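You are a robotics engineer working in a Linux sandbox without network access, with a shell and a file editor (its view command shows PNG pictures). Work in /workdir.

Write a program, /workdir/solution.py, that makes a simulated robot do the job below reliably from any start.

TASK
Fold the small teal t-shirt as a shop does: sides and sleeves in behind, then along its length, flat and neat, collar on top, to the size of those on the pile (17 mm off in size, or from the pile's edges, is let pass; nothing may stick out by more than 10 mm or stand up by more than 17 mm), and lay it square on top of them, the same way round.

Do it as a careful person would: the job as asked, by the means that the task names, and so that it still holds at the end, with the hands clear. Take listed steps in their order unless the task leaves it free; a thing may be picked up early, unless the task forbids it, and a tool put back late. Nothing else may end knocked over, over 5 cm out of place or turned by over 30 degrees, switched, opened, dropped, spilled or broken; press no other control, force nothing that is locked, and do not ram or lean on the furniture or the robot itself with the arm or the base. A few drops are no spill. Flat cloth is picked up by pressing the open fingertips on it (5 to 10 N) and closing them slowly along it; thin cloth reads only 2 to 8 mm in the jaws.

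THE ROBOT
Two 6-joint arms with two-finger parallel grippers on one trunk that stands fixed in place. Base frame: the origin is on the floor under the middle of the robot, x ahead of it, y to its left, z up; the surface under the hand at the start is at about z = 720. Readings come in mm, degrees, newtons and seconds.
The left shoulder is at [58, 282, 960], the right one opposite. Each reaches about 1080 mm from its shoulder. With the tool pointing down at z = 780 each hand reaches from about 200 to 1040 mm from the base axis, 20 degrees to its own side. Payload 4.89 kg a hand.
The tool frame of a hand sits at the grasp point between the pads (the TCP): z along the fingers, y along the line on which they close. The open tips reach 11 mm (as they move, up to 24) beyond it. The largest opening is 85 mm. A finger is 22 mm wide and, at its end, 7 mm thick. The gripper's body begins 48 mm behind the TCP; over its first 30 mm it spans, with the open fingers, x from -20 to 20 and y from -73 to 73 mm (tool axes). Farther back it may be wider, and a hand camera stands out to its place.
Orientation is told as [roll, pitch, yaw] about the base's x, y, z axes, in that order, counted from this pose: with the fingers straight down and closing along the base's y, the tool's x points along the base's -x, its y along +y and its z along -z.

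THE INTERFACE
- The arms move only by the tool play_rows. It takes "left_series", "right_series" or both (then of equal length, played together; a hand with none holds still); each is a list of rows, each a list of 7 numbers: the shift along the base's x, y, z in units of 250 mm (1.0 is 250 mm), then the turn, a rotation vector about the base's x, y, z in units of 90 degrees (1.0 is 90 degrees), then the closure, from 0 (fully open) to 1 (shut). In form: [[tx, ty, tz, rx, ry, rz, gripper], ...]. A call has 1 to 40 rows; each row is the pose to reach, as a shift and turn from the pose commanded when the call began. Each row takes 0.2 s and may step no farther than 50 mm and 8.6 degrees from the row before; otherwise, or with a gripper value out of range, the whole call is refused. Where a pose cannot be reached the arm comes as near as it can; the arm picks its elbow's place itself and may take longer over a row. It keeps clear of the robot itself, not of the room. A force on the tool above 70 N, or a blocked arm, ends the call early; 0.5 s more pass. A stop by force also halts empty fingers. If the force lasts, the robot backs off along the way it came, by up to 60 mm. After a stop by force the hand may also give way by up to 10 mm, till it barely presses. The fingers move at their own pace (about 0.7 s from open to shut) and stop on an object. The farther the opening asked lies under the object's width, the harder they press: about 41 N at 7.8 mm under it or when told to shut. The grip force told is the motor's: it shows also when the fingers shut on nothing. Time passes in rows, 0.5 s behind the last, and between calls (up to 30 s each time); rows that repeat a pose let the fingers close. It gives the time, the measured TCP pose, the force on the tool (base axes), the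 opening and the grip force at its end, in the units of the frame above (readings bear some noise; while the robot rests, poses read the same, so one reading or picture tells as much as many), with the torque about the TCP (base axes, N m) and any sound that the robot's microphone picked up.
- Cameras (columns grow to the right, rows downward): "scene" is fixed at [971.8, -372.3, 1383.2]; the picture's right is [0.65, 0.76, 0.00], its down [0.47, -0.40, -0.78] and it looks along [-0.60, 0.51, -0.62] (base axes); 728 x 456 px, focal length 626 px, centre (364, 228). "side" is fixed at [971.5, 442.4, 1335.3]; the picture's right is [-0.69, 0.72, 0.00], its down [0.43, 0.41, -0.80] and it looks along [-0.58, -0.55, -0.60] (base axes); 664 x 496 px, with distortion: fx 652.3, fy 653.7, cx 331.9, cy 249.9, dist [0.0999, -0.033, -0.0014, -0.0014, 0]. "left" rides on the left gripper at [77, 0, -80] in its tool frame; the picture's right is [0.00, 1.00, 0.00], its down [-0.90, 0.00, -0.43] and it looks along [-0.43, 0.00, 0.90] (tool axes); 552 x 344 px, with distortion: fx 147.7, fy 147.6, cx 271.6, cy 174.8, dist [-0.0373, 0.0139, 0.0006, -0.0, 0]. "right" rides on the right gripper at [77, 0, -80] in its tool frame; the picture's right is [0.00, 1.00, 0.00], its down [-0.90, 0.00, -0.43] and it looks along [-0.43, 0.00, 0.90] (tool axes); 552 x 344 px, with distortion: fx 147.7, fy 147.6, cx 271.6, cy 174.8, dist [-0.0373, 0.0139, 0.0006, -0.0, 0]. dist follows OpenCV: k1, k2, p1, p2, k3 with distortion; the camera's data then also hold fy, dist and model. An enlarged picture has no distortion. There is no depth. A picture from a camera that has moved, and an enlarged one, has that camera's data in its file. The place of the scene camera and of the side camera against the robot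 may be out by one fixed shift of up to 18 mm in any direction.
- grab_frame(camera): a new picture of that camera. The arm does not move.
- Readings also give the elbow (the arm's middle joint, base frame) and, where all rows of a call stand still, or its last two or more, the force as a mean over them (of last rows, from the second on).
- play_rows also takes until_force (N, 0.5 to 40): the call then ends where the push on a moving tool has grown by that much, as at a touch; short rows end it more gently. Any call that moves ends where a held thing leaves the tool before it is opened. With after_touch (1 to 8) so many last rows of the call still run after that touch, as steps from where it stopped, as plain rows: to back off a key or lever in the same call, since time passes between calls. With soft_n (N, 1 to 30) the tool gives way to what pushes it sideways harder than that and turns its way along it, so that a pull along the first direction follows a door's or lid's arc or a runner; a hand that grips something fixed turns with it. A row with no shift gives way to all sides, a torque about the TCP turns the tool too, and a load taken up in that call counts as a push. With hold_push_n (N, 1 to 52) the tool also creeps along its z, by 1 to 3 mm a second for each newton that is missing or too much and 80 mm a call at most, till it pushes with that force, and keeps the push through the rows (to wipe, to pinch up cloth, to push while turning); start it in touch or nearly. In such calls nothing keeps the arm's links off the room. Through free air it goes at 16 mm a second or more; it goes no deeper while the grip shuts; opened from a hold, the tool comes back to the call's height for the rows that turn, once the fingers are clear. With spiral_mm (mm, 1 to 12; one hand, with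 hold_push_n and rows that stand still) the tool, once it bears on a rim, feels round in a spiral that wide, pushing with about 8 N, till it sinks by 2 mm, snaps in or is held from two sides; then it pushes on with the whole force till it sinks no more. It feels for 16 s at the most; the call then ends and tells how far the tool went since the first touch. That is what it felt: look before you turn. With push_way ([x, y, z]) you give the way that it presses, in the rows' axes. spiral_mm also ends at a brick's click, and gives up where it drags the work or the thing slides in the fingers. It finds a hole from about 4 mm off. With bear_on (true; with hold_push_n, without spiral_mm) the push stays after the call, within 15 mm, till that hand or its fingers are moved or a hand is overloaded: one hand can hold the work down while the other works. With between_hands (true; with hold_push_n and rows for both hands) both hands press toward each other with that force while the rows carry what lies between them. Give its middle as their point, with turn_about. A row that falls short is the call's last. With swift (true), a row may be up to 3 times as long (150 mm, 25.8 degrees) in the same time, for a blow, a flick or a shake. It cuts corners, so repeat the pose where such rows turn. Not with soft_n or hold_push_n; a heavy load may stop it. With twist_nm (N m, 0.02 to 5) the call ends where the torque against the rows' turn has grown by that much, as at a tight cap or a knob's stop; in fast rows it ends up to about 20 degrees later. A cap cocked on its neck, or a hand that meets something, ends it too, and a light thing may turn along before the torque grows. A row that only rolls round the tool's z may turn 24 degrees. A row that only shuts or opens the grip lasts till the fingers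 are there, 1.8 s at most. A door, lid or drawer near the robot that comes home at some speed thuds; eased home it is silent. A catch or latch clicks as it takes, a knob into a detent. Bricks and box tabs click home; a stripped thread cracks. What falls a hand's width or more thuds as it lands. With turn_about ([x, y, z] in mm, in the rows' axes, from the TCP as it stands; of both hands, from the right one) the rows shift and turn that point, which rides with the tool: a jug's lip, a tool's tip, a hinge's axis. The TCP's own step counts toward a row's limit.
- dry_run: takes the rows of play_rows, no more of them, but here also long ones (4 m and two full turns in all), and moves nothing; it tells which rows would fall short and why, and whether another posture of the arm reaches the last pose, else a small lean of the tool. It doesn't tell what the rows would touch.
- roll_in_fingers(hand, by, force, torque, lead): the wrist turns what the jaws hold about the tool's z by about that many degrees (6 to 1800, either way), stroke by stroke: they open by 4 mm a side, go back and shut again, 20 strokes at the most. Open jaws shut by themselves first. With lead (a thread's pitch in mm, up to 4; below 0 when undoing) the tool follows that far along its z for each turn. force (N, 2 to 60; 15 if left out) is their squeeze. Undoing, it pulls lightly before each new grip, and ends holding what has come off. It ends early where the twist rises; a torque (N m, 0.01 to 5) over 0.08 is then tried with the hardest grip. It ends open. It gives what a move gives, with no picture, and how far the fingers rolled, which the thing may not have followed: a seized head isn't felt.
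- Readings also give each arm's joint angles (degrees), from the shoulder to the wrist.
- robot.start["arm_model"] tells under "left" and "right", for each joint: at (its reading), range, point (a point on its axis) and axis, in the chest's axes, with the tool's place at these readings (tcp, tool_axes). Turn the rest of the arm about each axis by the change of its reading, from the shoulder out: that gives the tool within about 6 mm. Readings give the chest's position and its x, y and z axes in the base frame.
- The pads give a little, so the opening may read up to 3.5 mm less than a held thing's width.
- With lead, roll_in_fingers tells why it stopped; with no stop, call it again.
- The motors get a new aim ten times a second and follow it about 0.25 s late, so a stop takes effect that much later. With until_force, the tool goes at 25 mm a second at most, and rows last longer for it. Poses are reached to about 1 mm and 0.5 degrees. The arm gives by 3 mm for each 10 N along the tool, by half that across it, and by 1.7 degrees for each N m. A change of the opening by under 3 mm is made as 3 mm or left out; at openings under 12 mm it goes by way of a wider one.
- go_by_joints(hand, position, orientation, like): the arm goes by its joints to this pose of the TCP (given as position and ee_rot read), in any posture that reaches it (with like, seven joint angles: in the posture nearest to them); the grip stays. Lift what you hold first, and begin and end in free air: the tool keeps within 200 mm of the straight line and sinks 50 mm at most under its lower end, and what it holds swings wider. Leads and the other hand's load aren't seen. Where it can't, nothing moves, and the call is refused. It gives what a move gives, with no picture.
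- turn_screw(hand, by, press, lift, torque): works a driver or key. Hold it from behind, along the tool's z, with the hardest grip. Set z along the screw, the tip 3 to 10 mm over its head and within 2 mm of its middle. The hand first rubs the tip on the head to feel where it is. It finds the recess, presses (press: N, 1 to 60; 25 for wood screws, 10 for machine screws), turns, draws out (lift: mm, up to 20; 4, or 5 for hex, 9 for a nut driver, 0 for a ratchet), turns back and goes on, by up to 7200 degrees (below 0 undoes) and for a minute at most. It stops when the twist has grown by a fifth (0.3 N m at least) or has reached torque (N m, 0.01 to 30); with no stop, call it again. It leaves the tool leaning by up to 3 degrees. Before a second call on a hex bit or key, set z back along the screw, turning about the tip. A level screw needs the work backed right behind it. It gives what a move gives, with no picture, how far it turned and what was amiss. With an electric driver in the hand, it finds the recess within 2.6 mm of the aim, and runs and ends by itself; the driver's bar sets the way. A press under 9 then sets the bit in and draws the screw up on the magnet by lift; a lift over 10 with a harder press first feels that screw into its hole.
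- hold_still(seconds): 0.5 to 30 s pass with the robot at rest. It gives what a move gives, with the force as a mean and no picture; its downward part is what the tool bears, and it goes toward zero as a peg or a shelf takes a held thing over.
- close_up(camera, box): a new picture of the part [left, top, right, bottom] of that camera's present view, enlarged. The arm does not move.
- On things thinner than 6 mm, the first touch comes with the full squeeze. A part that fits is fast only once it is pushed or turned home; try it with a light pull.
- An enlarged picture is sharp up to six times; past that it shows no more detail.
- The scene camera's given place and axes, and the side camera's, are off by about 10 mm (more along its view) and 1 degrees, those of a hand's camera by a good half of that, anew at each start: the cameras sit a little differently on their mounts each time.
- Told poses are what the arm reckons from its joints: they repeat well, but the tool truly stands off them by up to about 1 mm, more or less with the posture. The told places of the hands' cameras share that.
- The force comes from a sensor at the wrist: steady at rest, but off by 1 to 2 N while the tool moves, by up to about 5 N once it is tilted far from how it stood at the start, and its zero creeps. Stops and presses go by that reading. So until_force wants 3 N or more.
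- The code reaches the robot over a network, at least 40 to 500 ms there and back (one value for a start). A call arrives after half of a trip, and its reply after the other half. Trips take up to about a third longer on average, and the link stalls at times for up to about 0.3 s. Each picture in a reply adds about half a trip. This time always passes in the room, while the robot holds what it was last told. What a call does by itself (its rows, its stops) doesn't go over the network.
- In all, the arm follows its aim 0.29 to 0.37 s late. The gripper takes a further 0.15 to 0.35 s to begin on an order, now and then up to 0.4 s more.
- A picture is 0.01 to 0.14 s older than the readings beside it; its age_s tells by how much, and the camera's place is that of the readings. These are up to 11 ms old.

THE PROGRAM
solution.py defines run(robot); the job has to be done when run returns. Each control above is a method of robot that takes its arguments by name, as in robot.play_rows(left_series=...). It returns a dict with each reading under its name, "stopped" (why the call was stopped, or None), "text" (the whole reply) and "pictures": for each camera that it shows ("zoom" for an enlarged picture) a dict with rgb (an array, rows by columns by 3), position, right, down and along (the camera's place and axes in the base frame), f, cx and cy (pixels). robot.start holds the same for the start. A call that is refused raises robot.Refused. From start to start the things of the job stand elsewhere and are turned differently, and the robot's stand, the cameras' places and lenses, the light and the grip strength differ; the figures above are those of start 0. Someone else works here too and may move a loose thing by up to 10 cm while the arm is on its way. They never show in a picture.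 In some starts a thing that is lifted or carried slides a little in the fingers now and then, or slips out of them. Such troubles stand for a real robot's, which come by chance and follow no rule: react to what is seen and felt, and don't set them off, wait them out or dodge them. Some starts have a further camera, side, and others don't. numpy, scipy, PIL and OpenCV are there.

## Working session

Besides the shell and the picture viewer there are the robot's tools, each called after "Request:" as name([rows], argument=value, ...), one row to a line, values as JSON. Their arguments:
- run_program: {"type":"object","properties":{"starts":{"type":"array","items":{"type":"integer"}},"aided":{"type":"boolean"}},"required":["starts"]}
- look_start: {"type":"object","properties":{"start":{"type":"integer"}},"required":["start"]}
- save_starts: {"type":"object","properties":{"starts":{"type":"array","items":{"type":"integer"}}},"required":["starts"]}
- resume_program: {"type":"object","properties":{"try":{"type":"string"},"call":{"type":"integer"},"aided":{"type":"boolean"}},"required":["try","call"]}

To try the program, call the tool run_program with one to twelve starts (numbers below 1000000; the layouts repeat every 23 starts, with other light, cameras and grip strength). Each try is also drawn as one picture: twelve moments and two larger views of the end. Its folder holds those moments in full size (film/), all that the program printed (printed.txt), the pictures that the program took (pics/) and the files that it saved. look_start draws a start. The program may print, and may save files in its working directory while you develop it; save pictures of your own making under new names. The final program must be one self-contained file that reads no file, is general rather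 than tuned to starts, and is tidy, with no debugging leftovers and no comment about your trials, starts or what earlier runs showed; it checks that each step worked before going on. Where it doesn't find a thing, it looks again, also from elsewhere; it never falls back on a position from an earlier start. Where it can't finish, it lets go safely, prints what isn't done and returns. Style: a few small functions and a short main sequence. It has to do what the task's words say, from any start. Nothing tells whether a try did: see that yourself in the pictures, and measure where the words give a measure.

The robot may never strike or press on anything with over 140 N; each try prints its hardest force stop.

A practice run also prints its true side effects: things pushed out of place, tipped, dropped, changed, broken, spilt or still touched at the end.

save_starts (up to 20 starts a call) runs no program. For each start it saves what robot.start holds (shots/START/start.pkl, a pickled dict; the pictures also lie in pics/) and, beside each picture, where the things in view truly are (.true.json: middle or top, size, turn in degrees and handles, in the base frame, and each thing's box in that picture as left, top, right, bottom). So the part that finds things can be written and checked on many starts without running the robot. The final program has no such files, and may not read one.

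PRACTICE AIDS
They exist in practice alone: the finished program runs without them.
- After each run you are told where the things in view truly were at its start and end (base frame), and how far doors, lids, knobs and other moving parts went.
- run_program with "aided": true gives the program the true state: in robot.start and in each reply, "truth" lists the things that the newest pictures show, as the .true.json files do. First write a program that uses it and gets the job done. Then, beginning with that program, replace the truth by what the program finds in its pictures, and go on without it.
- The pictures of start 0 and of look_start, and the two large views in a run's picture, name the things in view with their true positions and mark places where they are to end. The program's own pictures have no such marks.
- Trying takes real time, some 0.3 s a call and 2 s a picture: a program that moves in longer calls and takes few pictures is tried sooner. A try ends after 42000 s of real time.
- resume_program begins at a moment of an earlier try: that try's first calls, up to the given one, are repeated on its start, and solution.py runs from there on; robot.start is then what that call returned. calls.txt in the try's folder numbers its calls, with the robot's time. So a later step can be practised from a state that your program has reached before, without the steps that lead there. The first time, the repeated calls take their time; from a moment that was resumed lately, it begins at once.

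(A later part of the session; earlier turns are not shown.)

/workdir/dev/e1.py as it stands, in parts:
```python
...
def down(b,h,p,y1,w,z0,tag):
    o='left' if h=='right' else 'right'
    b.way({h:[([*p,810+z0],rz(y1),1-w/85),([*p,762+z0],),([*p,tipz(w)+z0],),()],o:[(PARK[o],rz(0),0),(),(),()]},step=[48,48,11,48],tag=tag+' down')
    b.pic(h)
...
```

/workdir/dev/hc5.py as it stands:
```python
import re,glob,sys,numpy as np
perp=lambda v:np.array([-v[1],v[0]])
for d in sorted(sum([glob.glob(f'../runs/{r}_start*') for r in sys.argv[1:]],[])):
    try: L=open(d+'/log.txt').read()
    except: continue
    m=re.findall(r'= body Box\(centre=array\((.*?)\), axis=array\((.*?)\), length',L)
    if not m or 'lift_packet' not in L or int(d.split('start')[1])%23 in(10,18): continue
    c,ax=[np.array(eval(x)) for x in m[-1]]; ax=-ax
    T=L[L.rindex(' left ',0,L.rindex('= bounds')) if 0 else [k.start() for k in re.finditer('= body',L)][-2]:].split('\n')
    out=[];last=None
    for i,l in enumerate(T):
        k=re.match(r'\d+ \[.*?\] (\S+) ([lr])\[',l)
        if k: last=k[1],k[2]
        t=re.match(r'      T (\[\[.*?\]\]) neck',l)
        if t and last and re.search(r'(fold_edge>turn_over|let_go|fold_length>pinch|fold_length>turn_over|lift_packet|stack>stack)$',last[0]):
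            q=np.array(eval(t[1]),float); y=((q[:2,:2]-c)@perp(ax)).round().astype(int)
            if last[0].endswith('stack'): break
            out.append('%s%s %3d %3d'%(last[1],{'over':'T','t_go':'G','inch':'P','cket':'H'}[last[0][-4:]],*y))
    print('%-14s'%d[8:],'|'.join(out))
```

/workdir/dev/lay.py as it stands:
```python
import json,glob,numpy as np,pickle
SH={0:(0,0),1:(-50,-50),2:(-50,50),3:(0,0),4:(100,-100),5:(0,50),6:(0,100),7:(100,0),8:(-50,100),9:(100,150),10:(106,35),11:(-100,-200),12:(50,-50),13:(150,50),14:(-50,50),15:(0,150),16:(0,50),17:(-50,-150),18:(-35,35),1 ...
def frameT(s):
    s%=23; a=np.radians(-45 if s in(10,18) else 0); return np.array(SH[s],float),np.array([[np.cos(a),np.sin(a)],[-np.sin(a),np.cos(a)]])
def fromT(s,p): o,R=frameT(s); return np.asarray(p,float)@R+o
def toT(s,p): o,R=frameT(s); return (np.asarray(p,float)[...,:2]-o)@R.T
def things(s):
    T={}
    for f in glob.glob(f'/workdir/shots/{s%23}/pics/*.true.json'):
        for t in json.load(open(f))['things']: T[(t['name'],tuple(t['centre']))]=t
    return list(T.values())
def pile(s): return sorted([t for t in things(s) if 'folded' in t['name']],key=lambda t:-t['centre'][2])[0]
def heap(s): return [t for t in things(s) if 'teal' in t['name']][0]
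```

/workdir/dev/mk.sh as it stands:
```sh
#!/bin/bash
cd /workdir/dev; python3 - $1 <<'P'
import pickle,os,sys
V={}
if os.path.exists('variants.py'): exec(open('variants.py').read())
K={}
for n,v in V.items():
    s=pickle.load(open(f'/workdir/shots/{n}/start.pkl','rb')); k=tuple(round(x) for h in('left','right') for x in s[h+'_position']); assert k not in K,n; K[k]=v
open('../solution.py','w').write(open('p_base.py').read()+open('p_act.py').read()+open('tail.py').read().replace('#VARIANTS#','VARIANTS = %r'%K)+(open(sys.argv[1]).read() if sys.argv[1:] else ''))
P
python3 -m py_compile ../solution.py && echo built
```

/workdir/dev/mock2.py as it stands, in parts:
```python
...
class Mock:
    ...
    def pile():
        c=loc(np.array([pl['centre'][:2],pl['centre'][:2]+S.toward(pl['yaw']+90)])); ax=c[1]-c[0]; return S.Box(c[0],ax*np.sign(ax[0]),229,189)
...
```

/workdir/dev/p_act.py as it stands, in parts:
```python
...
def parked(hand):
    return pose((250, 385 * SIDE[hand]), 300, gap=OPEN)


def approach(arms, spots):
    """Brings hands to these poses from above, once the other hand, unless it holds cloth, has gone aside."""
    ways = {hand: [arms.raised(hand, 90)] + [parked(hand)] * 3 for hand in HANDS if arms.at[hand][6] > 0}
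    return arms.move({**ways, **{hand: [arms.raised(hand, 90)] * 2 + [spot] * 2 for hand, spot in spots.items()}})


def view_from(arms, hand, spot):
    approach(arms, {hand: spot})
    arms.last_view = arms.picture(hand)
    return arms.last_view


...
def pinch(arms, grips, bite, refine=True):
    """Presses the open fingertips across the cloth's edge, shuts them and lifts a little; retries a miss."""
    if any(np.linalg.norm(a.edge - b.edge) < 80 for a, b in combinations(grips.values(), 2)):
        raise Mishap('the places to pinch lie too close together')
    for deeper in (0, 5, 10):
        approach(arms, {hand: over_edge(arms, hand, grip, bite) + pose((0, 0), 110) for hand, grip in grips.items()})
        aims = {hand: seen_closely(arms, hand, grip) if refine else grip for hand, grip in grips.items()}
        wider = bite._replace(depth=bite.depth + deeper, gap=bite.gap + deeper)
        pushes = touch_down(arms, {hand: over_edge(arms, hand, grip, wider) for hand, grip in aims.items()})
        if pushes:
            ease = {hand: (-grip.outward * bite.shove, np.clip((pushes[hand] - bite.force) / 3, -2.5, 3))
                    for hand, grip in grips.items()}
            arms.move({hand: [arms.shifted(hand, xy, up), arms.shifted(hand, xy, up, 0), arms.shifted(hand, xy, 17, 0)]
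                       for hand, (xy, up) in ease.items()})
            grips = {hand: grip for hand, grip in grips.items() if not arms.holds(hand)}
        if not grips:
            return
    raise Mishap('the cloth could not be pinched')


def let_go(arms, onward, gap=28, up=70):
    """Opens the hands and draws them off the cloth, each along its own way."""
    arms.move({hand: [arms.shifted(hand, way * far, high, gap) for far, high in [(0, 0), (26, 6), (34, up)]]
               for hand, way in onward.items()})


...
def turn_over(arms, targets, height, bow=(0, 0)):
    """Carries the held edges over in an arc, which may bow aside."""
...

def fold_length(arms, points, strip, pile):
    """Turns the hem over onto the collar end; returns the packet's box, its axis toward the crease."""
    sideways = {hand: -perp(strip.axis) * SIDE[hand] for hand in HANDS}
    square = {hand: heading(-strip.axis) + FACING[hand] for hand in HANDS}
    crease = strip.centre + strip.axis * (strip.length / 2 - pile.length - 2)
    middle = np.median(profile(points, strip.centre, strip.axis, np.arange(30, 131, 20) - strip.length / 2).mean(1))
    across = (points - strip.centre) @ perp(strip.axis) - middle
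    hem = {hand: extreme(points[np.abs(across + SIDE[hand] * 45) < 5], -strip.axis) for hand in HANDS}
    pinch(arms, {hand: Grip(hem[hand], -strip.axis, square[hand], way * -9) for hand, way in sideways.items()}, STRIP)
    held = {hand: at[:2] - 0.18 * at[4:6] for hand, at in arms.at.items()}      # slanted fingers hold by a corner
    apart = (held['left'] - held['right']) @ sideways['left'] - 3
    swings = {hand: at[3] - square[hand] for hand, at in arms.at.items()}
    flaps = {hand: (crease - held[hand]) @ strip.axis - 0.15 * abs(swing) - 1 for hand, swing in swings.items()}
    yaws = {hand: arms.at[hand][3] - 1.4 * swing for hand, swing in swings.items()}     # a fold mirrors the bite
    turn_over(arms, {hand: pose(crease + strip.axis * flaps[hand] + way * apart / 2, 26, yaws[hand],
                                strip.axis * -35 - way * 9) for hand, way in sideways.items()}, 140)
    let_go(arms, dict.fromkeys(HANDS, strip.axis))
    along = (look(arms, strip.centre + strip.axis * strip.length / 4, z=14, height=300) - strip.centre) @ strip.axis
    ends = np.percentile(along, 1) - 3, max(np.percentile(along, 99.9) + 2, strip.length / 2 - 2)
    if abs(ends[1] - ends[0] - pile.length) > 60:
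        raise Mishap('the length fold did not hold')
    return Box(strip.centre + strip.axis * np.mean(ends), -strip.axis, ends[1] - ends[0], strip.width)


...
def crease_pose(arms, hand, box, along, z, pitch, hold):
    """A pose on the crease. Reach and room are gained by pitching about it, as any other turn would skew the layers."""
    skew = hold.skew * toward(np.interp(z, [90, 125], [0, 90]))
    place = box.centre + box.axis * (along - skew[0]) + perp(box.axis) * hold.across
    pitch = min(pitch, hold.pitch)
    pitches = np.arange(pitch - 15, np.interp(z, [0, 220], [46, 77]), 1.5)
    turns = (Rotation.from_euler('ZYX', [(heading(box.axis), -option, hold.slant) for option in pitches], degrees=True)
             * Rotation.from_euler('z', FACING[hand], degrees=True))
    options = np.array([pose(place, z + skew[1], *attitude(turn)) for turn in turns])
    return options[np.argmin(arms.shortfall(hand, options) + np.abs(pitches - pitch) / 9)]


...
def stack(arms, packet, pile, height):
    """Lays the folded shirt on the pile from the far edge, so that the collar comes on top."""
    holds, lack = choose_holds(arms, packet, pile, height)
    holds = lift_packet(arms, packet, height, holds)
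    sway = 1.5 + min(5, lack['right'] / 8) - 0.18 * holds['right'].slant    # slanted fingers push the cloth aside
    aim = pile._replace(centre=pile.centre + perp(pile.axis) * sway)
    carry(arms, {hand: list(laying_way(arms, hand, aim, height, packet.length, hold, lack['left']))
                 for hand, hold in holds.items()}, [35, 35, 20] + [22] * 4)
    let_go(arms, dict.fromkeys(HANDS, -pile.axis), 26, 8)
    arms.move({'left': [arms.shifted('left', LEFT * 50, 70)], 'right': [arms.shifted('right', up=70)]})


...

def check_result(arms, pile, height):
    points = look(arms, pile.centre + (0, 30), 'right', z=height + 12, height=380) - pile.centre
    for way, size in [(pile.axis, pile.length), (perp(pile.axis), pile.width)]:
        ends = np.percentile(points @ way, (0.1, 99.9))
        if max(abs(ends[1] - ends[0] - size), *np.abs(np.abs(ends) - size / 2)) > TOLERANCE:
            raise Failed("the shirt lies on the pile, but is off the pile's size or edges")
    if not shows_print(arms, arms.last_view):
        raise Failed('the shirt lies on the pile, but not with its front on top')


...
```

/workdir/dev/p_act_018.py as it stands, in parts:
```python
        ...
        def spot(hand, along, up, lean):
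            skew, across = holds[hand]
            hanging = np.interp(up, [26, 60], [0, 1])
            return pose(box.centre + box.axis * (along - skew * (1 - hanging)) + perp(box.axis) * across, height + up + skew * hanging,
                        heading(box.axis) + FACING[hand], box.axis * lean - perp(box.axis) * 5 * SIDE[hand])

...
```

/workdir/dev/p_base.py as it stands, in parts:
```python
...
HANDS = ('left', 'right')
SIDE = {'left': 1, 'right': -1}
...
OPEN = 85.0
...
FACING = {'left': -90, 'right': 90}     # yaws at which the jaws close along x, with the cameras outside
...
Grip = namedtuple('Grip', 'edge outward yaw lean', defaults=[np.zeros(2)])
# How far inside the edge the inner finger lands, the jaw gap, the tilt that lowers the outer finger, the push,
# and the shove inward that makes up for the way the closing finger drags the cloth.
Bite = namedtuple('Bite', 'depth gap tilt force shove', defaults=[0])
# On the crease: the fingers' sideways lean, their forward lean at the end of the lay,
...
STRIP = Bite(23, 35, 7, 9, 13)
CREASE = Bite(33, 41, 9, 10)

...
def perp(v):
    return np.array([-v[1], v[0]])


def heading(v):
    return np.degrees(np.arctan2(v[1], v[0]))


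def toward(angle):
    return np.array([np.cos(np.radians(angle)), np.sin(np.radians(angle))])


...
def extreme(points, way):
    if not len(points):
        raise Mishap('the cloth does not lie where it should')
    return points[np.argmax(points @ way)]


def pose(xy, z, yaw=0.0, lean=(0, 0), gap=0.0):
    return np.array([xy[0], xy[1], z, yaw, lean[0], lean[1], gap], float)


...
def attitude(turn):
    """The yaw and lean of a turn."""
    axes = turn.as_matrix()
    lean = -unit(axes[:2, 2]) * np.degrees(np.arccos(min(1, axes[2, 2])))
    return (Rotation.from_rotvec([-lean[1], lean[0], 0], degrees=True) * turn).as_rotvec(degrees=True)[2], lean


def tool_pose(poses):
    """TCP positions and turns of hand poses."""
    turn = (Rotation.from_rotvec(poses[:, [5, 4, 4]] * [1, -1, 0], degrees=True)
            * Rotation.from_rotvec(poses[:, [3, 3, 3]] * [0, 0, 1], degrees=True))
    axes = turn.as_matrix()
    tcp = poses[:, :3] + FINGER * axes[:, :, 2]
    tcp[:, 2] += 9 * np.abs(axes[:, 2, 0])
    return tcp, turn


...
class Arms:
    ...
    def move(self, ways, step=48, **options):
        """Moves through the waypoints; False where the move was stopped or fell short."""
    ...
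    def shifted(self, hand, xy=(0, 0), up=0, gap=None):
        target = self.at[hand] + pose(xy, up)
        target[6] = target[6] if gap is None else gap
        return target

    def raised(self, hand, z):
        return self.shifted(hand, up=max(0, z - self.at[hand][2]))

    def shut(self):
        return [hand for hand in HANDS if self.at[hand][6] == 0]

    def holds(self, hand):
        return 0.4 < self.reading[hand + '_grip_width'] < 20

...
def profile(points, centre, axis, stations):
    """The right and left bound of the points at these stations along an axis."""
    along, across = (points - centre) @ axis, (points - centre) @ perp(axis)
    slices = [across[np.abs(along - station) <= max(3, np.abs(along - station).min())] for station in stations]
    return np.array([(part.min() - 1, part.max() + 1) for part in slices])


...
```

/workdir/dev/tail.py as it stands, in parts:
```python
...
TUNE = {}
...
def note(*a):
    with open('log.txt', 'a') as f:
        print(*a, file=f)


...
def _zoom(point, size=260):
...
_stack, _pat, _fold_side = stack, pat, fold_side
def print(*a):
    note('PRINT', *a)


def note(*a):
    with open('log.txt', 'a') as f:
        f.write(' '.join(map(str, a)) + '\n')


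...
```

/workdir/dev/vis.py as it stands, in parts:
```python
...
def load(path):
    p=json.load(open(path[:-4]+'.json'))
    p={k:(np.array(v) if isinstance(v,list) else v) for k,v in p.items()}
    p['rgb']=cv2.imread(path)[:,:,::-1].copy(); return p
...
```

```bash
cd /workdir/runs; grep -l "anew" */log.txt */printed.txt 2>/dev/null | while read f; do echo "$f: $(grep -h 'PRINT\|^Begin\|^Not' $f | tr '\n' '|' | cut -c1-300)"; done; echo; grep -H "PRINT Not\|^Not" 02[6-9]*/log.txt 03*/log.txt 027*/printed.txt 036*/printed.txt | cut -c1-150; cd ../dev; python3 - <<'E'
import pickle,numpy as np
R=[r for r in pickle.load(open('/tmp/ww.pkl','rb')) if '1123' not in r[0] and '1030' not in r[0]]
y=np.array([r[3] for r in R])
X=np.array([[1,r[7][0][2]+r[7][1][2]-160,r[7][0][4]+r[7][1][4]-160,r[7][0][5]+r[7][1][5]-150] for r in R],float)
for cols in([0,1,2,3],[0,2],[0,3]):
    b=np.linalg.lstsq(X[:,cols],y,rcond=None)[0]; print(cols,b.round(2),(y-X[:,cols]@b).std())
print(y.std(),X.std(0),X.mean(0))
E
grep -n "t=" ../runs/034_start1176/log.txt | awk 'NR%6==0' | cut -c1-100
```

```text
023_start27/log.txt: PRINT Beginning anew: the shirt slipped from the fingers|PRINT Not done: the hem does not lie open|
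024_start110/log.txt: PRINT Beginning anew: the shirt does not lie flat|PRINT Not done: an arm was stopped while carrying the shirt|
024_start59/log.txt: PRINT Beginning anew: the cloth could not be pinched|PRINT Not done: an arm was stopped while carrying the shirt|
024_start87/log.txt: PRINT Beginning anew: the shirt does not lie flat|PRINT Not done: an arm was stopped while carrying the shirt|
025_start63/log.txt: PRINT Beginning anew: the shirt slipped from the fingers|PRINT Not done: the hem does not lie open|
026_start101/log.txt: PRINT Beginning anew: the shirt does not lie flat|PRINT Beginning anew: the shirt slipped from the fingers|PRINT Not done: the right hand does not reach the cloth|
032_start1022/log.txt: PRINT Beginning anew: the length fold did not hold|PRINT Not done: the teal shirt is nowhere to be seen|
033_start1160/log.txt: PRINT Beginning anew: the shirt does not lie flat|PRINT Beginning anew: the left hand does not reach the cloth|PRINT Not done: the left hand does not reach the cloth|
034_start1184/log.txt: PRINT Beginning anew: the shirt slipped from the fingers|PRINT Beginning anew: the shirt lies face up|PRINT Not done: the shirt lies on the pile, but not with its front on top|

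026_start101/log.txt:PRINT Not done: the right hand does not reach the cloth
026_start179/log.txt:PRINT Not done: the shirt lies on the pile, but is off the pile's size or edges
026_start202/log.txt:PRINT Not done: the shirt lies on the pile, but is off the pile's size or edges
028_start225/log.txt:PRINT Not done: the cloth could not be pinched
028_start248/log.txt:PRINT Not done: the cloth could not be pinched
028_start271/log.txt:PRINT Not done: the shirt lies on the pile, but is off the pile's size or edges
030_start1007/log.txt:PRINT Not done: the shirt lies on the pile, but is off the pile's size or edges
030_start1030/log.txt:PRINT Not done: the shirt lies on the pile, but is off the pile's size or edges
030_start1053/log.txt:PRINT Not done: the shirt lies on the pile, but is off the pile's size or edges
032_start1008/log.txt:PRINT Not done: the shirt lies on the pile, but is off the pile's size or edges
032_start1010/log.txt:PRINT Not done: the shirt lies on the pile, but is off the pile's size or edges
032_start1022/log.txt:PRINT Not done: the teal shirt is nowhere to be seen
032_start999/log.txt:PRINT Not done: the shirt lies on the pile, but is off the pile's size or edges
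033_start1123/log.txt:PRINT Not done: the shirt lies on the pile, but is off the pile's size or edges
033_start1137/log.txt:PRINT Not done: the shirt lies on the pile, but is off the pile's size or edges
033_start1160/log.txt:PRINT Not done: the left hand does not reach the cloth
034_start1184/log.txt:PRINT Not done: the shirt lies on the pile, but not with its front on top
034_start1191/log.txt:PRINT Not done: the pile could not be pushed back to its place
034_start1192/log.txt:PRINT Not done: the pile could not be pushed back to its place
034_start1206/log.txt:PRINT Not done: the shirt lies on the pile, but is off the pile's size or edges
034_start1214/log.txt:PRINT Not done: the pile could not be pushed back to its place
034_start1229/log.txt:PRINT Not done: the pile could not be pushed back to its place
027_start308/printed.txt:Not done: the right hand does not reach the cloth
027_start309/printed.txt:Not done: the arms do not both reach far enough over the table to fold the shirt
036_start312/printed.txt:Not done: the shirt lies on the pile, but is off the pile's size or edges
036_start315/printed.txt:Not done: the shirt lies on the pile, but is off the pile's size or edges
036_start318/printed.txt:Not done: the shirt lies on the pile, but is off the pile's size or edges
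[0, 1, 2, 3] [ 1.9094e+02  5.0000e-02  4.4000e-01 -1.0000e-02] 7.779968408168874
[0, 2] [190.92   0.47] 7.7819873327225615
[0, 3] [190.1    0.31] 7.913883402001495
8.094311841805082 [0.         4.51180058 4.75473396 5.51144885] [ 1.         -1.05128205 -1.53846154  0.33333333]
23:15 [29s t=20.8] survey>view_from>approach l[249 385 300 0 0 0] F[-0.9 0.1 -0.2] w85.1 r[202 -188 
39:24 [101s t=36.3] open_up>take_heap>pinch>touch_down l[196 81 -2 -60 4 -7] F[-0.9 0.3 5.7] w44.6  
54:31 [502s t=54.1] fold>spread>open_up>let_go l[434 127 77 -90 -15 0] F[-0.7 0.3 -0.3] w44.6  
69:39 [922s t=70.8] fold>spread>open_up>hang_and_lay l[0 212 450 -90 0 0] F[0.1 -2.4 0.6] w2.6 r[0 -
86:48 [1145s t=90.9] spread>turn_by_hem>pinch>touch_down l[96 -129 1 -90 5 0] F[-0.3 1.0 4.5] w32.0 
103:56 [1441s t=105.5] fold>spread>turn_by_hem>pinch r[105 151 16 -90 5 15] F[-0.1 0.4 0.4] w3.3  
118:63 [1798s t=126.7] fold>spread>turn_by_hem>lay_hem>let_go l[482 137 158 90 -5 -3] F[-0.9 -0.3 0.
137:72 [1977s t=146.7] spread>lay_by_hem>lay_hem>hang_and_lay l[0 138 450 -90 0 0] F[-0.6 -3.5 0.2] 
158:82 [2170s t=168.8] spread>lay_by_hem>pinch>touch_down l[462 122 1 -89 -5 0] F[-1.5 -0.5 2.8] w32
172:89 [2473s t=185.7] spread>lay_by_hem>lay_hem>hang_and_lay l[450 135 8 -90 -15 0] F[-0.7 0.6 0.2]
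189:97 [2590s t=203.3] fold_side>fold_edge>turn_over l[406 -2 15 0 0 25] F[0.1 0.5 -0.5] w2.6  
203:105 [2715s t=216.9] fold_side>fold_sleeve>turn_over l[111 -3 23 0 0 0] F[0.6 0.3 0.5] w4.0  
220:115 [2831s t=231.0] fold_side>fold_edge>pinch>touch_down r[409 -164 1 0 0 2] F[-0.2 0.0 1.4] w32
231:122 [2950s t=244.6] fold_side>fold_side>fold_sleeve>pinch>approach l[249 386 300 0 0 0] F[-0.8 0
247:131 [3183s t=255.6] fold>fold_sides>fold_side>fold_side>let_go r[120 54 95 0 1 -43] F[0.4 -0.2 -
265:140 [3408s t=273.8] fold>fold_length>let_go l[34 45 95 -92 35 -11] F[-1.1 -0.8 -1.0] w27.7 r[28 
281:148 [3581s t=295.7] stack>stack>lift_packet l[170 59 321 -92 0 -8] F[-0.8 0.3 -0.2] w7.3 r[165 -
295:156 [3875s t=318.5] pat>pat>approach l[249 385 300 0 0 0] F[0.0 0.2 0.7] w84.8 r[128 -361 117 86
303:162 [4086s t=341.9] _run_code>pat l[249 385 299 0 0 0] F[-0.7 0.2 -0.6] w84.8 r[249 -386 301 0 0
```

```bash
cd /workdir/runs; grep -H KEY 032*/log.txt 030*/log.txt | cut -c1-140; for f in 028*/log.txt 030*/log.txt 033*/log.txt 034*/log.txt; do echo -n "$(dirname $f | cut -c10-) "; grep 'lift_packet>pinch l' $f | tail -1 | grep -o 'w[0-9.]*' | tr '\n' ' '; echo -n "| "; done; echo; cat ../dev/mockall.sh; sed -n 1,200p ../dev/mock2.py; cat ../dev/variants.py
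```

```text
032_start1004/log.txt:KEY (509, 339, 1023, 551, -104, 1049) {}
032_start1008/log.txt:KEY (614, 266, 1028, 509, -235, 1057) {'one': 1}
032_start1010/log.txt:KEY (577, 202, 976, 622, -292, 1028) {'one': 1}
032_start1022/log.txt:KEY (560, -13, 1049, 372, -538, 1067) {'one': 1}
032_start1044/log.txt:KEY (487, 389, 1029, 548, -116, 1044) {}
032_start1045/log.txt:KEY (560, -1, 1039, 516, -545, 1046) {'one': 1, 'pull': 1}
032_start1048/log.txt:KEY (538, 343, 1018, 582, -225, 1029) {}
032_start1076/log.txt:KEY (470, -60, 1013, 504, -557, 1013) {}
032_start1099/log.txt:KEY (465, -92, 1032, 409, -526, 1007) {'one': 1}
032_start989/log.txt:KEY (688, 358, 1021, 712, -267, 992) {}
032_start993/log.txt:KEY (543, 139, 1077, 611, -286, 1071) {}
032_start999/log.txt:KEY (467, -81, 1055, 478, -588, 1065) {}
030_start1000/log.txt:KEY (609, 140, 1054, 514, -492, 994) {'one': 1, 'press': 1}
030_start1002/log.txt:KEY (595, 358, 1070, 535, -167, 1031) {}
030_start1003/log.txt:KEY (627, 435, 1014, 608, -189, 1053) {'press': 1}
030_start1007/log.txt:KEY (560, -34, 1023, 386, -458, 980) {}
030_start1009/log.txt:KEY (628, 292, 1074, 586, -176, 977) {}
030_start1021/log.txt:KEY (664, 416, 980, 556, -71, 1078) {'press': 1}
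030_start1025/log.txt:KEY (566, 386, 1050, 535, -169, 1011) {'press': 1}
030_start1030/log.txt:KEY (465, -92, 998, 413, -587, 1041) {}
030_start1053/log.txt:KEY (558, -47, 1030, 405, -579, 975) {}
030_start992/log.txt:KEY (652, 345, 1030, 539, -152, 1084) {'one': 1}
030_start996/log.txt:KEY (684, 410, 1010, 643, -265, 1083) {'press': 1}
030_start998/log.txt:KEY (491, 424, 980, 550, -110, 1072) {}
104 w6.8 w5.6 | 119 w6.1 w6.5 | 124 w7.2 w6.9 | 130 w6.8 w7.3 | 147 w6.0 w6.5 | 158 w6.4 w6.1 | 174 w7.5 w6.1 | 225 w0.0 w0.0 | 248 w0.0 w0.0 | 271 w6.1 w6.7 | 95 w6.3 w6.7 | 99 w7.6 w7.2 | 1000 | 1002 w5.2 w6.4 | 1003 w6.1 w6.1 | 1007 w6.1 w6.1 | 1009 w6.5 w5.5 | 1021 w4.9 w5.6 | 1025 w6.5 w6.8 | 1030 w4.4 w8.4 | 1053 w5.2 w6.8 | 992 | 996 w6.4 w6.4 | 998 w6.3 w6.6 | 1105 w6.3 w5.3 | 1107 w6.3 w6.3 | 1109 w6.4 w5.6 | 1110 w6.8 w6.4 | 1114 | 1115 w5.9 w6.5 | 1122 w5.1 w6.1 | 1123 w2.9 w5.5 | 1126 w6.0 w6.4 | 1137 | 1145 w6.1 w6.5 | 1160 | 1176 w7.3 w7.3 | 1177 w5.9 w6.3 | 1182 w5.9 w5.9 | 1183 w5.8 w6.5 | 1184 w6.8 w7.2 | 1186 w4.3 w6.1 | 1188 w7.1 w6.9 | 1191 w6.5 w6.5 | 1192 w6.5 w6.1 | 1206 w3.6 w6.0 | 1214 w6.8 w6.5 | 1229 w6.4 w6.0 | 
#!/bin/bash
cd /workdir/dev
one(){ python3 - $1 <<'P'
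import sys,os
n=sys.argv[1]
sys.path.insert(0,'/workdir/dev')
src=open('/workdir/dev/mock2.py').read().replace("os.chdir('/tmp')","os.makedirs('/tmp/mk%s',exist_ok=True); os.chdir('/tmp/mk%s')"%(n,n))
exec(compile(src,'mock2','exec'),{'__name__':'__main__'})
P
}
export -f one
echo "$@" | tr ' ' '\n' | OMP_NUM_THREADS=1 xargs -P2 -I{} bash -c 'one {} > /tmp/mock_{}.txt 2>&1'
for s in "$@"; do cat /tmp/mock_$s.txt; done
import sys,os,pickle,numpy as np,cv2,importlib.util
from scipy.spatial.transform import Rotation as Rot
import lay
os.chdir('/tmp')
class Refused(Exception): pass
SD={'left':1,'right':-1}
def links(hand,tcp,M):
    back=M[:,2]; s=SD[hand]; base=np.array([60,420*s,960.]); wrist=tcp+242*back; d=wrist-base
    a=np.arctan2(d[1],d[0])+s*np.arcsin(min(1,134/np.hypot(d[0],d[1])))
    f=np.array([np.cos(a),np.sin(a),0]); across=np.array([-np.sin(a),np.cos(a),0]); link=np.cross(across,back); link/=np.linalg.norm(link)
    w2=wrist-100*link; w1=w2+s*127*across; u,v=(w1-base)@f,w1[2]-960; D=np.hypot(u,v)
    b=np.arctan2(v,u)+np.arccos(np.clip((425**2+D*D-392**2)/(2*425*D),-1,1)); el=base+425*(np.cos(b)*f+[0,0,np.sin(b)]); inn=-s*across
    j6=np.degrees(np.arctan2(-link@M[:,1],link@M[:,0]))
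    return [(base+138*inn,el+138*inn),(el,el+160*inn),(el+7*inn,w1),(w1,w2+20*inn),(w2-20*link,wrist),(wrist+20*back,tcp+100*back),(tcp+100*back,tcp+20*back),(tcp+100*back,tcp+85*back-80*M[:,0])],817-D,j6,D
RAD=np.array([62,66,52,50,48,45,28,18])
def pts(L): t=np.linspace(0,1,10)[:,None]; return np.array([a+(b-a)*t for a,b in L])
class Mock:
    Refused=Refused
    def __init__(s,n):
        s.n=n; s.start=pickle.load(open(f'/workdir/shots/{n%23}/start.pkl','rb')); s.t=0; s.k=0; s.warn=[]
        s.p={h:np.array(s.start[h+'_position'],float) for h in SD}; s.R={h:Rot.from_euler('xyz',s.start[h+'_ee_rot'],degrees=True) for h in SD}; s.g={h:0 for h in SD}
    def rep(s,text=''):
        r={'t':s.t,'stopped':None,'text':text,'pictures':{'zoom':{}}}
        for h in s.p: r.update({h+'_position':s.p[h].tolist(),h+'_ee_rot':s.R[h].as_euler('xyz',degrees=True).tolist(),h+'_force':[0,0,5*(s.p[h][2]<760)],h+'_grip_width':round(max(3,85*(1-s.g[h])),1)})
        return r
    def go(s,S,dry,kw):
        p0=dict(s.p); R0=dict(s.R); p=dict(p0); R=dict(R0); n=len(next(iter(S.values()))); W={}
        assert n<=40 and all(len(v)==n for v in S.values())
        def w(k,v,i): W[k]=min(W.get(k,(1e9,)),(round(v),i))
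        for i in range(n if kw.get('until_force',99)>10 else min(n,5 if len(S)==2 else 11)):
            for h,v in S.items():
                q=p0[h]+np.array(v[i][:3])*250; Q=Rot.from_rotvec(np.array(v[i][3:6])*np.pi/2)*R0[h]
                if np.linalg.norm(q-p[h])>50 or np.degrees((Q*R[h].inv()).magnitude())>8.6 or not 0<=v[i][6]<=1: w('REFUSED',0,i)
                p[h],R[h]=q,Q
                if not dry: s.g[h]=v[i][6]
            L={h:links(h,p[h],R[h].as_matrix()) for h in SD}; P={h:pts(L[h][0]) for h in SD}
            for h in S:
                if L[h][1]<1: w('short '+h,L[h][1],i)
                if L[h][3]<125: w('short near '+h,L[h][3],i)
                if abs(L[h][2])>172: w('J6 '+h,-abs(L[h][2]),i)
                T=lay.toT(s.n,P[h]); c=np.where(T[...,0]>385-RAD[:,None],T[...,1]+560-RAD[:,None],1e3)
                if c.min()<20: w(f'wall {h} {c.min(1).argmin()}',c.min(),i)
                c=P[h][3:,:,0]-130-RAD[3:,None]+1e3*(np.abs(P[h][3:,:,1])>300)
                if c.min()<20: w('chest '+h,c.min(),i)
            for h in S:
                pl=lay.pile(s.n) if not hasattr(s,'pl') else s.pl; s.pl=pl; ya=np.radians(pl['yaw']+90); q=P[h][4:]-pl['centre']
                q=np.abs(np.stack([q[...,0]*np.cos(ya)+q[...,1]*np.sin(ya),-q[...,0]*np.sin(ya)+q[...,1]*np.cos(ya),q[...,2]+21],-1))-(114,94,31)
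                c=np.linalg.norm(np.maximum(q,0),axis=-1)-RAD[4:,None]; c[2]+=1e3*(np.abs(q[2,-1,:2]<25).all())
                if c.min()<15: w(f'pile {h} {4+c.min(1).argmin()}',c.min(),i)
            D=np.linalg.norm(P['left'][:,None,:,None]-P['right'][None,:,None,:],axis=4).min((2,3))-RAD[:,None]-RAD[None]
            if D.min()<18: w('arms%d%d'%np.unravel_index(D.argmin(),D.shape),D.min(),i)
        if not dry:
            s.p,s.R=p,R; s.t+=n*.2+.5
            if W:
                import inspect
                s.warn.append((s.k,'>'.join(f.function for f in inspect.stack()[3:8][::-1] if f.function not in('move','carry','run','_run','g','call','<lambda>','carried','laid','turned')),W))
        return W
    def play_rows(s,left_series=None,right_series=None,**kw):
        s.k+=1; s.go({h:v for h,v in(('left',left_series),('right',right_series)) if v},False,kw); return dict(s.rep(),stopped='force' if kw.get('until_force',99)<10 else None)
    def dry_run(s,left_series=None,right_series=None):
        s.k+=1; W=s.go({h:v for h,v in(('left',left_series),('right',right_series)) if v},True,{})
        return s.rep('short' if any(k.startswith(('short','chest')) or k.startswith('arms') and v[0]<5 for k,v in W.items()) else '')
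    def close_up(s,camera,box): s.k+=1; return s.rep()
    def grab_frame(s,camera): s.k+=1; return dict(s.rep(),pictures={camera:{}})
    def hold_still(s,seconds): s.k+=1; return s.rep()
OUT=np.array([(158,0),(158,250),(198,242),(243,325),(125,385),(50,425),(0,415)],float); OUT=np.vstack([OUT,(OUT*[-1,1])[::-1][1:]])
def fill(poly,res=2):
    lo=poly.min(0)-4; m=np.zeros(((np.ptp(poly,axis=0)+8)/res).astype(int)[::-1],np.uint8); cv2.fillPoly(m,[((poly-lo)/res).round().astype(np.int32)],1)
    return np.argwhere(m)[:,::-1]*res+lo
TPL=fill(OUT)
def setup(n):
    spec=importlib.util.spec_from_file_location('sol','/workdir/solution.py'); S=importlib.util.module_from_spec(spec); spec.loader.exec_module(S)
    m=Mock(n); hp=lay.heap(n); pl=lay.pile(n); st={'pts':fill(np.array(hp['corners'])[:,:2]),'lays':0}
    A=lambda:S._ARMS[0]
    loc=lambda p:A().local(np.c_[p,np.zeros(len(p))])[:,:2]
    glo=lambda p:(A().turn.apply(np.c_[p,np.zeros(len(p))])+A().origin)[:,:2]
    def shirt_points(arms,picture,z=6,centre=(250,0),half=(480,640),res=2):
        p=loc(st['pts']); p=p[(np.abs(p-centre)<half).all(1)]; return p if len(p)>50 else None
    def find_edge(arms,pictures,heap):
        h=lay.toT(n,glo(heap[None])[0]); e=loc(np.array([lay.fromT(n,(430,h[1])),lay.fromT(n,(530,h[1]))])); return e[0],S.heading(e[1]-e[0])
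    def pile():
        c=loc(np.array([pl['centre'][:2],pl['centre'][:2]+S.toward(pl['yaw']+90)])); ax=c[1]-c[0]; return S.Box(c[0],ax*np.sign(ax[0]),229,189)
    S.shirt_points=shirt_points; S.shirt_in=lambda arms,P,z,**w:(shirt_points(arms,None,z,**w),len(P)>int(os.environ.get('CUT',0))); S.find_edge=find_edge; S.calibrate=lambda *a:None; S.pile_points=lambda *a:[pile().centre[None]]; S.pile_box=lambda *a:pile(); S.shows_print=lambda *a:False; S.lies_flat=lambda *a:True; S.lies_smooth=lambda *a:st['lays']>3 or not os.environ.get('RELAY'); S.check_result=lambda *a:None; S.hem_corners=lambda *a:None; S.open_hem=lambda points,outward:{h:S.extreme(points,outward+S.LEFT*SD[h]*.8) for h in SD}
    S.pile_height=lambda *a:62
    S.table_end=lambda arms,*a:loc(np.array([lay.fromT(n,(600,-480))]))[0,1]
    S.left_bound=lambda arms,*a:loc(np.array([lay.fromT(n,(600,404))]))[0,1]
    def wrap(name,f):
        g0=getattr(S,name); setattr(S,name,lambda *a,**k:f(g0,*a,**k))
    def laid(f,arms,*a,**k):
        r=f(arms,*a,**k); st['lays']+=1; st['lane']=a[1][1]; x=arms.at['left'][0]
        st['pts']=glo(np.c_[x+10-TPL[:,1]*1.035,TPL[:,0]+a[1][1]] if abs(arms.at['left'][3]-arms.at['right'][3])<90 else np.c_[x-255+TPL[:,1]*.75,TPL[:,0]]); return r
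    wrap('hang_and_lay',laid)
    def turned(f,arms,targets,*a,**k):
        h=list(targets)[0]; a0=np.mean([arms.at[h][:2] for h in targets],0); b=np.mean([t[:2] for t in targets.values()],0); r=f(arms,targets,*a,**k); p=loc(st['pts'])
        side=a[0]<100; sd=np.sign(a0[1]-st['lane'])
        nrm=np.array([0,sd]) if side else st.get('axis',np.array([1,0])); d=p@nrm-(86+sd*st['lane'] if side else (a0+b)@nrm/2)
        if side and a0[0]>250: d=d*(p[:,0]>a0[0]-60)
        st['pts']=glo(p-2*np.maximum(d,0)[:,None]*nrm); return r
    wrap('turn_over',turned)
    def swung(f,arms,strip,goal):
        p=loc(st['pts'])-strip.centre; st['pts']=glo(goal.centre+np.outer(p@strip.axis,goal.axis)+np.outer(p@S.perp(strip.axis),S.perp(goal.axis))); st['axis']=-goal.axis; return f(arms,strip,goal)
    wrap('swing_round',swung)
    def drawn(f,arms,goal,yaw):
        f(arms,goal,yaw); p=loc(st['pts']); st['pts']=glo(p+(goal[0]+10-p[:,0].max(),0))
    wrap('lay_hem',drawn)
    def slid(f,arms,p,height,place):
        pl['centre']=np.r_[glo(place[None])[0],pl['centre'][2]]; m.pl=dict(pl,centre=[0,0,0]); r=f(arms,p,height,place); m.pl=pl; return r
    def pushed(f,arms,p,place):
        m.pl=dict(pl,centre=[0,0,0]); f(arms,p,place)
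    wrap('push_pile',pushed); S.check_place=lambda *a:None
    wrap('slide_pile',slid)
    if os.environ.get('TUNE'): S.TUNE.update(eval(os.environ['TUNE']))
    return S,m,st,loc
if __name__=='__main__':
    for n in map(int,sys.argv[1:]):
        if os.path.exists('log.txt'): os.remove('log.txt')
        S,m,st,loc=setup(n); S.run(m); log=open('log.txt').read()
        print('==',n,'t %.0f calls %d'%(m.t,m.k),'origin',lay.toT(n,S._ARMS[0].origin).round(),'packet',np.ptp(loc(st['pts']),axis=0).round(),[l[5:] for l in log.split('\n') if 'hem_place' in l or '= handy' in l or '= hold' in l or 'PRINT' in l],log[log.index('Traceback'):][-250:].replace('\n',' ') if 'Traceback' in log else '')
        for w in m.warn: print('  ',*w)
V={}
```

```bash
cd /workdir/dev; sed -i "s/if not m or 'lift_packet' not in L or/if not m or/" hc5.py; python3 hc5.py 032 | cut -c1-200; python3 fin.py 032 1008 1010 1045 1099 993 989
```

```text
032_start1004  lT   7 -158|lG -11 -158|lG -18 -158|rT -17 -38|rG -17 -18|rG -17 -18|lP -17  -8|lT   8 -27|lG   0 -26
032_start1008  lT  31 -150|lG  20 -150|lG   0 -150|rT   2  -1|rG   1   4|rG  -2  16|rP  -3  15|rT   7  28|rG   9  27
032_start1010  lT  14 -148|lG   2 -148|lG  -2 -148|rT  -2  -8|rG   2  -4|rG   1  -7|lP  -1  -6|lT   7   3|lT   7   3|lG  10   2
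032_start1044  lT  16 -149|lG  20 -149|lG  17 -149|rT  19 -21|rG  19  -4|rG  16  -2|lP  18  -8|lT  34  -9|lG  26  -9
032_start1048  lT  -9 -143|lG  -8 -143|lG  -9 -143|rT  -6 -41|rG  -6 -10|rG  -7  -6|lP  -2 -10|lT  33 -54|lG  34 -54
032_start989   lT   9 -158|lG   2 -158|lG  -6 -158|rT  -4 -19|rG  -4  -5|rG  -7 -14|lP  -8 -15|lT  -4 -27|lG  -7 -25
032_start993   lT   0 -159|lG -10 -159|lG  -9 -159|rT  -6 -23|rG  -4  -1|rG  -4   5|lP   1   0|lT  32 -32|lG  26 -31
```

View /workdir/dev/v.png

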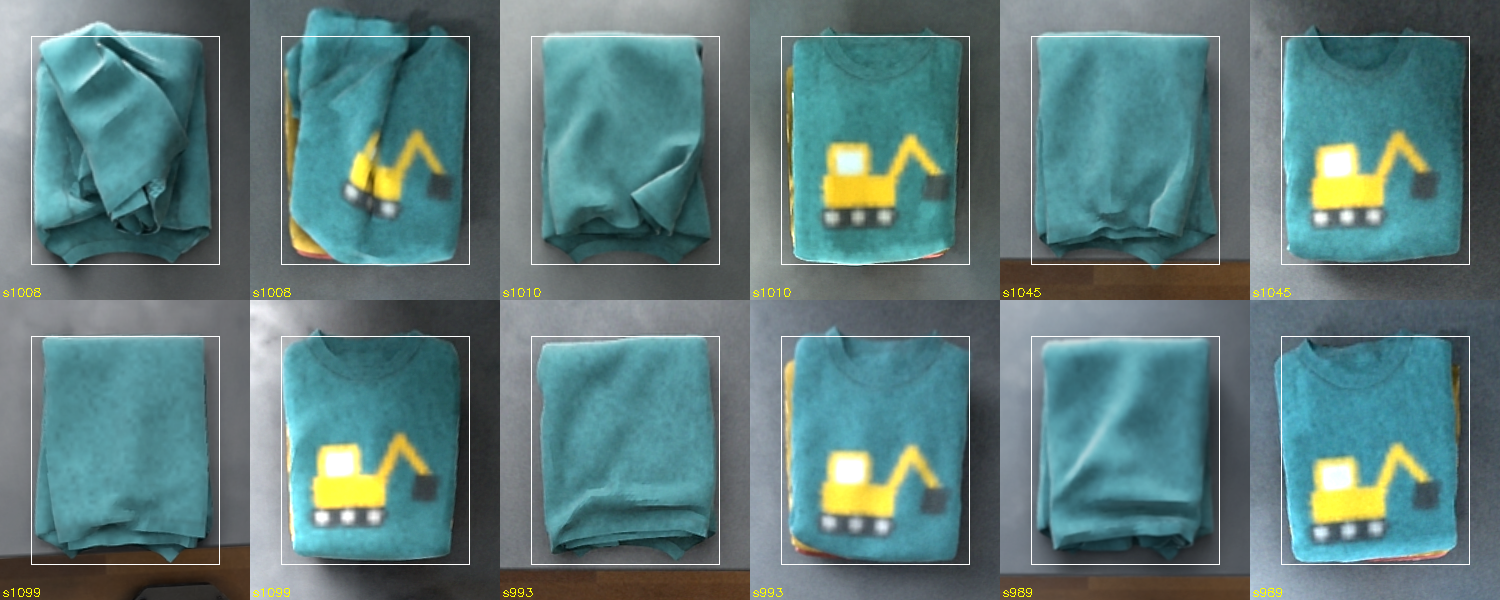

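```bash
cd /workdir/dev; python3 - <<'E'
b=open('p_base.py').read()
b=b.replace("""# and the shove inward that makes up for the way the closing finger drags the cloth.
Bite = namedtuple('Bite', 'depth gap tilt force shove', defaults=[0])""","""# the shove inward that makes up for the way the closing finger drags the cloth, and how thick a full bite reads.
Bite = namedtuple('Bite', 'depth gap tilt force shove thickness', defaults=[0, 0])""")
b=b.replace("CREASE = Bite(33, 41, 9, 10)","CREASE = Bite(33, 41, 9, 10, 0, 4.6)")
b=b.replace("""    def holds(self, hand):
        return 0.4 < self.reading[hand + '_grip_width'] < 20""","""    def holds(self, hand, thickness=0):
        return max(0.4, thickness) < self.reading[hand + '_grip_width'] < 20""")
b=b.replace('''def tool_pose(poses):''','''def slanted(hand, bearing, pitches, slant):
    """The attitudes of jaws that close along a bearing, slanted across it and then pitched along it."""
    turns = Rotation.from_euler('ZYX', [(bearing, -pitch, slant) for pitch in pitches], degrees=True)
    return [attitude(turn) for turn in turns * Rotation.from_euler('z', FACING[hand], degrees=True)]


def tool_pose(poses):''')
open('p_base.py','w').write(b)
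s=open('p_act.py').read()
s=s.replace("""    turns = (Rotation.from_euler('ZYX', [(heading(box.axis), -option, hold.slant) for option in pitches], degrees=True)
             * Rotation.from_euler('z', FACING[hand], degrees=True))
    options = np.array([pose(place, z + skew[1], *attitude(turn)) for turn in turns])
""","""    options = np.array([pose(place, z + skew[1], *turn)
                        for turn in slanted(hand, heading(box.axis), pitches, hold.slant)])
""")
s=s.replace("np.linalg.norm(a.edge - b.edge) < 80 for","np.linalg.norm(a.edge - b.edge) < 55 for")
s=s.replace("""            grips = {hand: grip for hand, grip in grips.items() if not arms.holds(hand)}
        if not grips:
            return
""","""            grips = {hand: grip for hand, grip in grips.items() if not arms.holds(hand, bite.thickness * (deeper < 10))}
        if not grips:
            return
        thin = {hand: grip.outward for hand, grip in grips.items() if arms.holds(hand)}
        if thin:
            arms.move({hand: [arms.shifted(hand, up=-10)] for hand in thin})
            let_go(arms, thin, bite.gap)
""")
old=s[s.index("def fold_length("):s.index("    let_go(arms, dict.fromkeys(HANDS, strip.axis))")]
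new='''def take_hem(arms, points, strip):
    """Pinches the strip's hem on both sides of its middle, near enough to it to keep the turned-in sides shut."""
    middle = np.median(profile(points, strip.centre, strip.axis, np.arange(30, 131, 20) - strip.length / 2).mean(1))
    across = (points - strip.centre) @ perp(strip.axis) - middle
    pinch(arms, {hand: Grip(extreme(points[np.abs(across + side * TUNE.get('out', 45)) < 5], -strip.axis), -strip.axis,
                            heading(-strip.axis) + FACING[hand], perp(strip.axis) * side * TUNE.get('sl', 9))
                 for hand, side in SIDE.items()}, STRIP)


def hem_target(arms, hand, strip, crease):
    """The pose in which a hand lays the hem down. A fold mirrors the bite; the fingers keep their slant along it."""
    held = {hand: at[:2] - 0.18 * at[4:6] for hand, at in arms.at.items()}      # slanted fingers hold by a corner
    forward, side, at = -strip.axis, SIDE[hand], arms.at[hand]
    swing = at[3] - heading(forward) - FACING[hand]
    slant = np.clip(-side * at[4:6] @ perp(toward(heading(forward) + swing)), TUNE.get('sl', 9), TUNE.get('keep', 40))
    flap = (held[hand] - crease) @ forward - 0.15 * abs(swing) - 1
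    out = (held['left'] - held['right']) @ perp(forward) / 2 - 0.18 * slant
    return pose(crease - forward * flap + perp(forward) * side * out, 26,
                *slanted(hand, heading(forward) - 0.4 * swing, [35], -side * slant)[0])


def fold_length(arms, points, strip, pile):
    """Turns the hem over onto the collar end; returns the packet's box, its axis toward the crease."""
    crease = strip.centre + strip.axis * (strip.length / 2 - pile.length - 2)
    take_hem(arms, points, strip)
    turn_over(arms, {hand: hem_target(arms, hand, strip, crease) for hand in HANDS}, 140)
'''
s=s.replace(old,new)
s=s.replace('''def check_result(''','''def tuck(arms, pile, height, side, path):
    """Pushes what overhangs one side of the pile back in, spot by spot."""
    outward, yaw = perp(pile.axis) * side, heading(pile.axis) + FACING['right']
    way = [pose(pile.centre + pile.axis * along + outward * (pile.width / 2 + out), height + up, yaw, gap=30)
           for along in (-30, 20, 70) for out, up in path]
    approach(arms, {'right': way[0] + pose((0, 0), 70)})
    arms.move({'right': way + [way[-1] + pose((0, 0), 70)]}, ([48] + [12] * (len(path) - 2) + [48]) * 3 + [48])


def check_result(''')
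s=s.replace("    sway = 1.5 + ","    sway = TUNE.get('sway', 0) + 1.5 + ")
open('p_act.py','w').write(s)
E
cat > ex_tuck.py <<'E'


_pat2 = pat
PLAIN = [(46, -10), (13, -10), (13, -10), (46, -10)]
SCOOP = [(46, -10), (13, -10), (1, 3), (1, 3), (46, -2)]


def peek(arms, pile, height, tag):
    note('   = peek', tag)
    view_from(arms, 'right', pose(pile.centre + (0, 30), 380, gap=OPEN))


def pat(arms, pile, height):
    peek(arms, pile, height, 'laid')
    for step in (['pat', 'plain', 'scoop', 'right'] if TUNE.get('patfirst') else ['plain', 'scoop', 'pat', 'right']):
        if step == 'pat':
            _pat(arms, pile, height)
        else:
            tuck(arms, pile, height, -1 if step == 'right' else 1, PLAIN if step == 'plain' else SCOOP)
        peek(arms, pile, height, step)
    arms.move({h: [arms.raised(h, 200), parked(h)] for h in HANDS})
    _zoom(np.r_[pile.centre, height], 170)
E
echo "V={}" > variants.py; ./mk.sh ex_tuck.py; TUNE="dict(out=33,sl=14,sway=9)" ./mockall.sh 13 4 9 22 19 10 18 15 2>&1 | cut -c1-260
```

```text
built
== 13 t 338 calls 172 origin [430. 134.] packet [233. 170.] ['hem_place (390, -90)', 'handy 27 75 2s', 'hold l -11 45 66 lack 0; r -1 45 -66 lack 0;'] 
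   39 hang_and_lay {'pile right 6': (2, 17)}
   59 hang_and_lay {'pile right 6': (13, 17)}
   107 take_hem>pinch>touch_down {'pile right 4': (8, 3)}
   108 fold>fold_length>take_hem>pinch {'pile right 4': (6, 0)}
== 4 t 326 calls 171 origin [430. 134.] packet [232. 170.] ['hem_place (430, 0)', 'handy 0 60 1s', 'hold l -8 45 66 lack 0; r 5 45 -66 lack 0;'] 
== 9 t 342 calls 172 origin [430. 125.] packet [232. 170.] ['hem_place (390, -90)', 'handy 34 94 3s', 'hold l -11 45 66 lack 0; r -1 45 -66 lack 0;'] 
   27 hang_and_lay {'pile right 7': (12, 22)}
   162 pat>tuck {'pile right 6': (15, 3), 'wall right 1': (12, 34)}
== 22 t 304 calls 161 origin [430.  98.] packet [230. 170.] ['hem_place (430, -10)', 'handy 0 0 0s', 'hold l -17 45 66 lack 0; r -7 45 -66 lack 0;'] 
== 19 t 328 calls 172 origin [430. 100.] packet [229. 170.] ['hem_place (480, 0)', 'handy 34 94 3s', 'hold l -8 45 66 lack 0; r 5 45 -66 lack 0;'] 
== 10 t 605 calls 331 origin [430. 116.] packet [417. 417.] ['hem_place (430, 0)', ' Beginning anew: the left hand does not reach the cloth', 'hem_place (430, 0)', ' Beginning anew: the left hand does not reach the cloth', 'hem_place (430, 0)', ' Not done: the
== 18 t 361 calls 190 origin [430. 134.] packet [269. 269.] ['hem_place (430, 0)', 'handy 52 60 3s', 'hold l -23 3 66 lack 0; r 5 3 -66 lack 0;'] 
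   24 hang_and_lay {'chest right': (16, 10)}
   25 hang_and_lay {'chest right': (15, 2)}
   31 hang_and_lay {'chest right': (18, 0)}
   40 hang_and_lay {'chest right': (18, 16)}
   41 hang_and_lay {'chest right': (14, 1)}
   64 hang_and_lay {'chest right': (15, 6)}
   65 hang_and_lay {'chest right': (14, 4)}
   71 hang_and_lay {'chest right': (14, 0)}
   93 fold_sides>fold_side>fold_side>let_go {'arms30': (17, 4)}
   106 fold_sleeve>pinch>touch_down {'pile right 6': (13, 3)}
== 15 t 344 calls 172 origin [430. 134.] packet [232. 170.] ['hem_place (420, 0)', 'handy 0 120 5s', 'hold l -15 45 66 lack 0; r -5 45 -66 lack 2;'] 
   21 open_up>take_heap>pinch>approach {'arms43': (13, 20)}
   24 hang_and_lay {'arms43': (16, 4)}
   39 hang_and_lay {'pile right 6': (12, 17)}
   42 spread>look>view_from>approach {'wall right 1': (15, 8)}
   116 within_reach>slid>slide_pile {'wall right 1': (14, 2)}
   117 within_reach>slid>slide_pile {'wall right 1': (14, 0)}
   118 within_reach>slid>slide_pile {'wall right 1': (14, 0)}
   162 pat>tuck {'wall right 1': (14, 6)}
   163 pat>peek>view_from>approach {'wall right 1': (18, 0)}
```

Request:
save_starts(starts=[1278,1301,1324,1292,1315,1338,1297,1320,1287,1310,1284,1298])

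```text
shots/1278: start.pkl, pics/000_scene.true.json, pics/000_right.true.json, pics/000_left.true.json, pics/000_side.true.json
shots/1301: start.pkl, pics/000_scene.true.json, pics/000_right.true.json, pics/000_left.true.json, pics/000_side.true.json
shots/1324: start.pkl, pics/000_scene.true.json, pics/000_right.true.json, pics/000_left.true.json, pics/000_side.true.json
shots/1292: start.pkl, pics/000_scene.true.json, pics/000_right.true.json, pics/000_left.true.json, pics/000_side.true.json
shots/1315: start.pkl, pics/000_scene.true.json, pics/000_right.true.json, pics/000_left.true.json, pics/000_side.true.json
shots/1338: start.pkl, pics/000_scene.true.json, pics/000_right.true.json, pics/000_left.true.json, pics/000_side.true.json
shots/1297: start.pkl, pics/000_scene.true.json, pics/000_right.true.json, pics/000_left.true.json, pics/000_side.true.json
shots/1320: start.pkl, pics/000_scene.true.json, pics/000_right.true.json, pics/000_left.true.json, pics/000_side.true.json
shots/1287: start.pkl, pics/000_scene.true.json, pics/000_right.true.json, pics/000_left.true.json, pics/000_side.true.json
shots/1310: start.pkl, pics/000_scene.true.json, pics/000_right.true.json, pics/000_left.true.json, pics/000_side.true.json
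shots/1284: start.pkl, pics/000_scene.true.json, pics/000_right.true.json, pics/000_left.true.json, pics/000_side.true.json
shots/1298: start.pkl, pics/000_scene.true.json, pics/000_right.true.json, pics/000_left.true.json, pics/000_side.true.json
```

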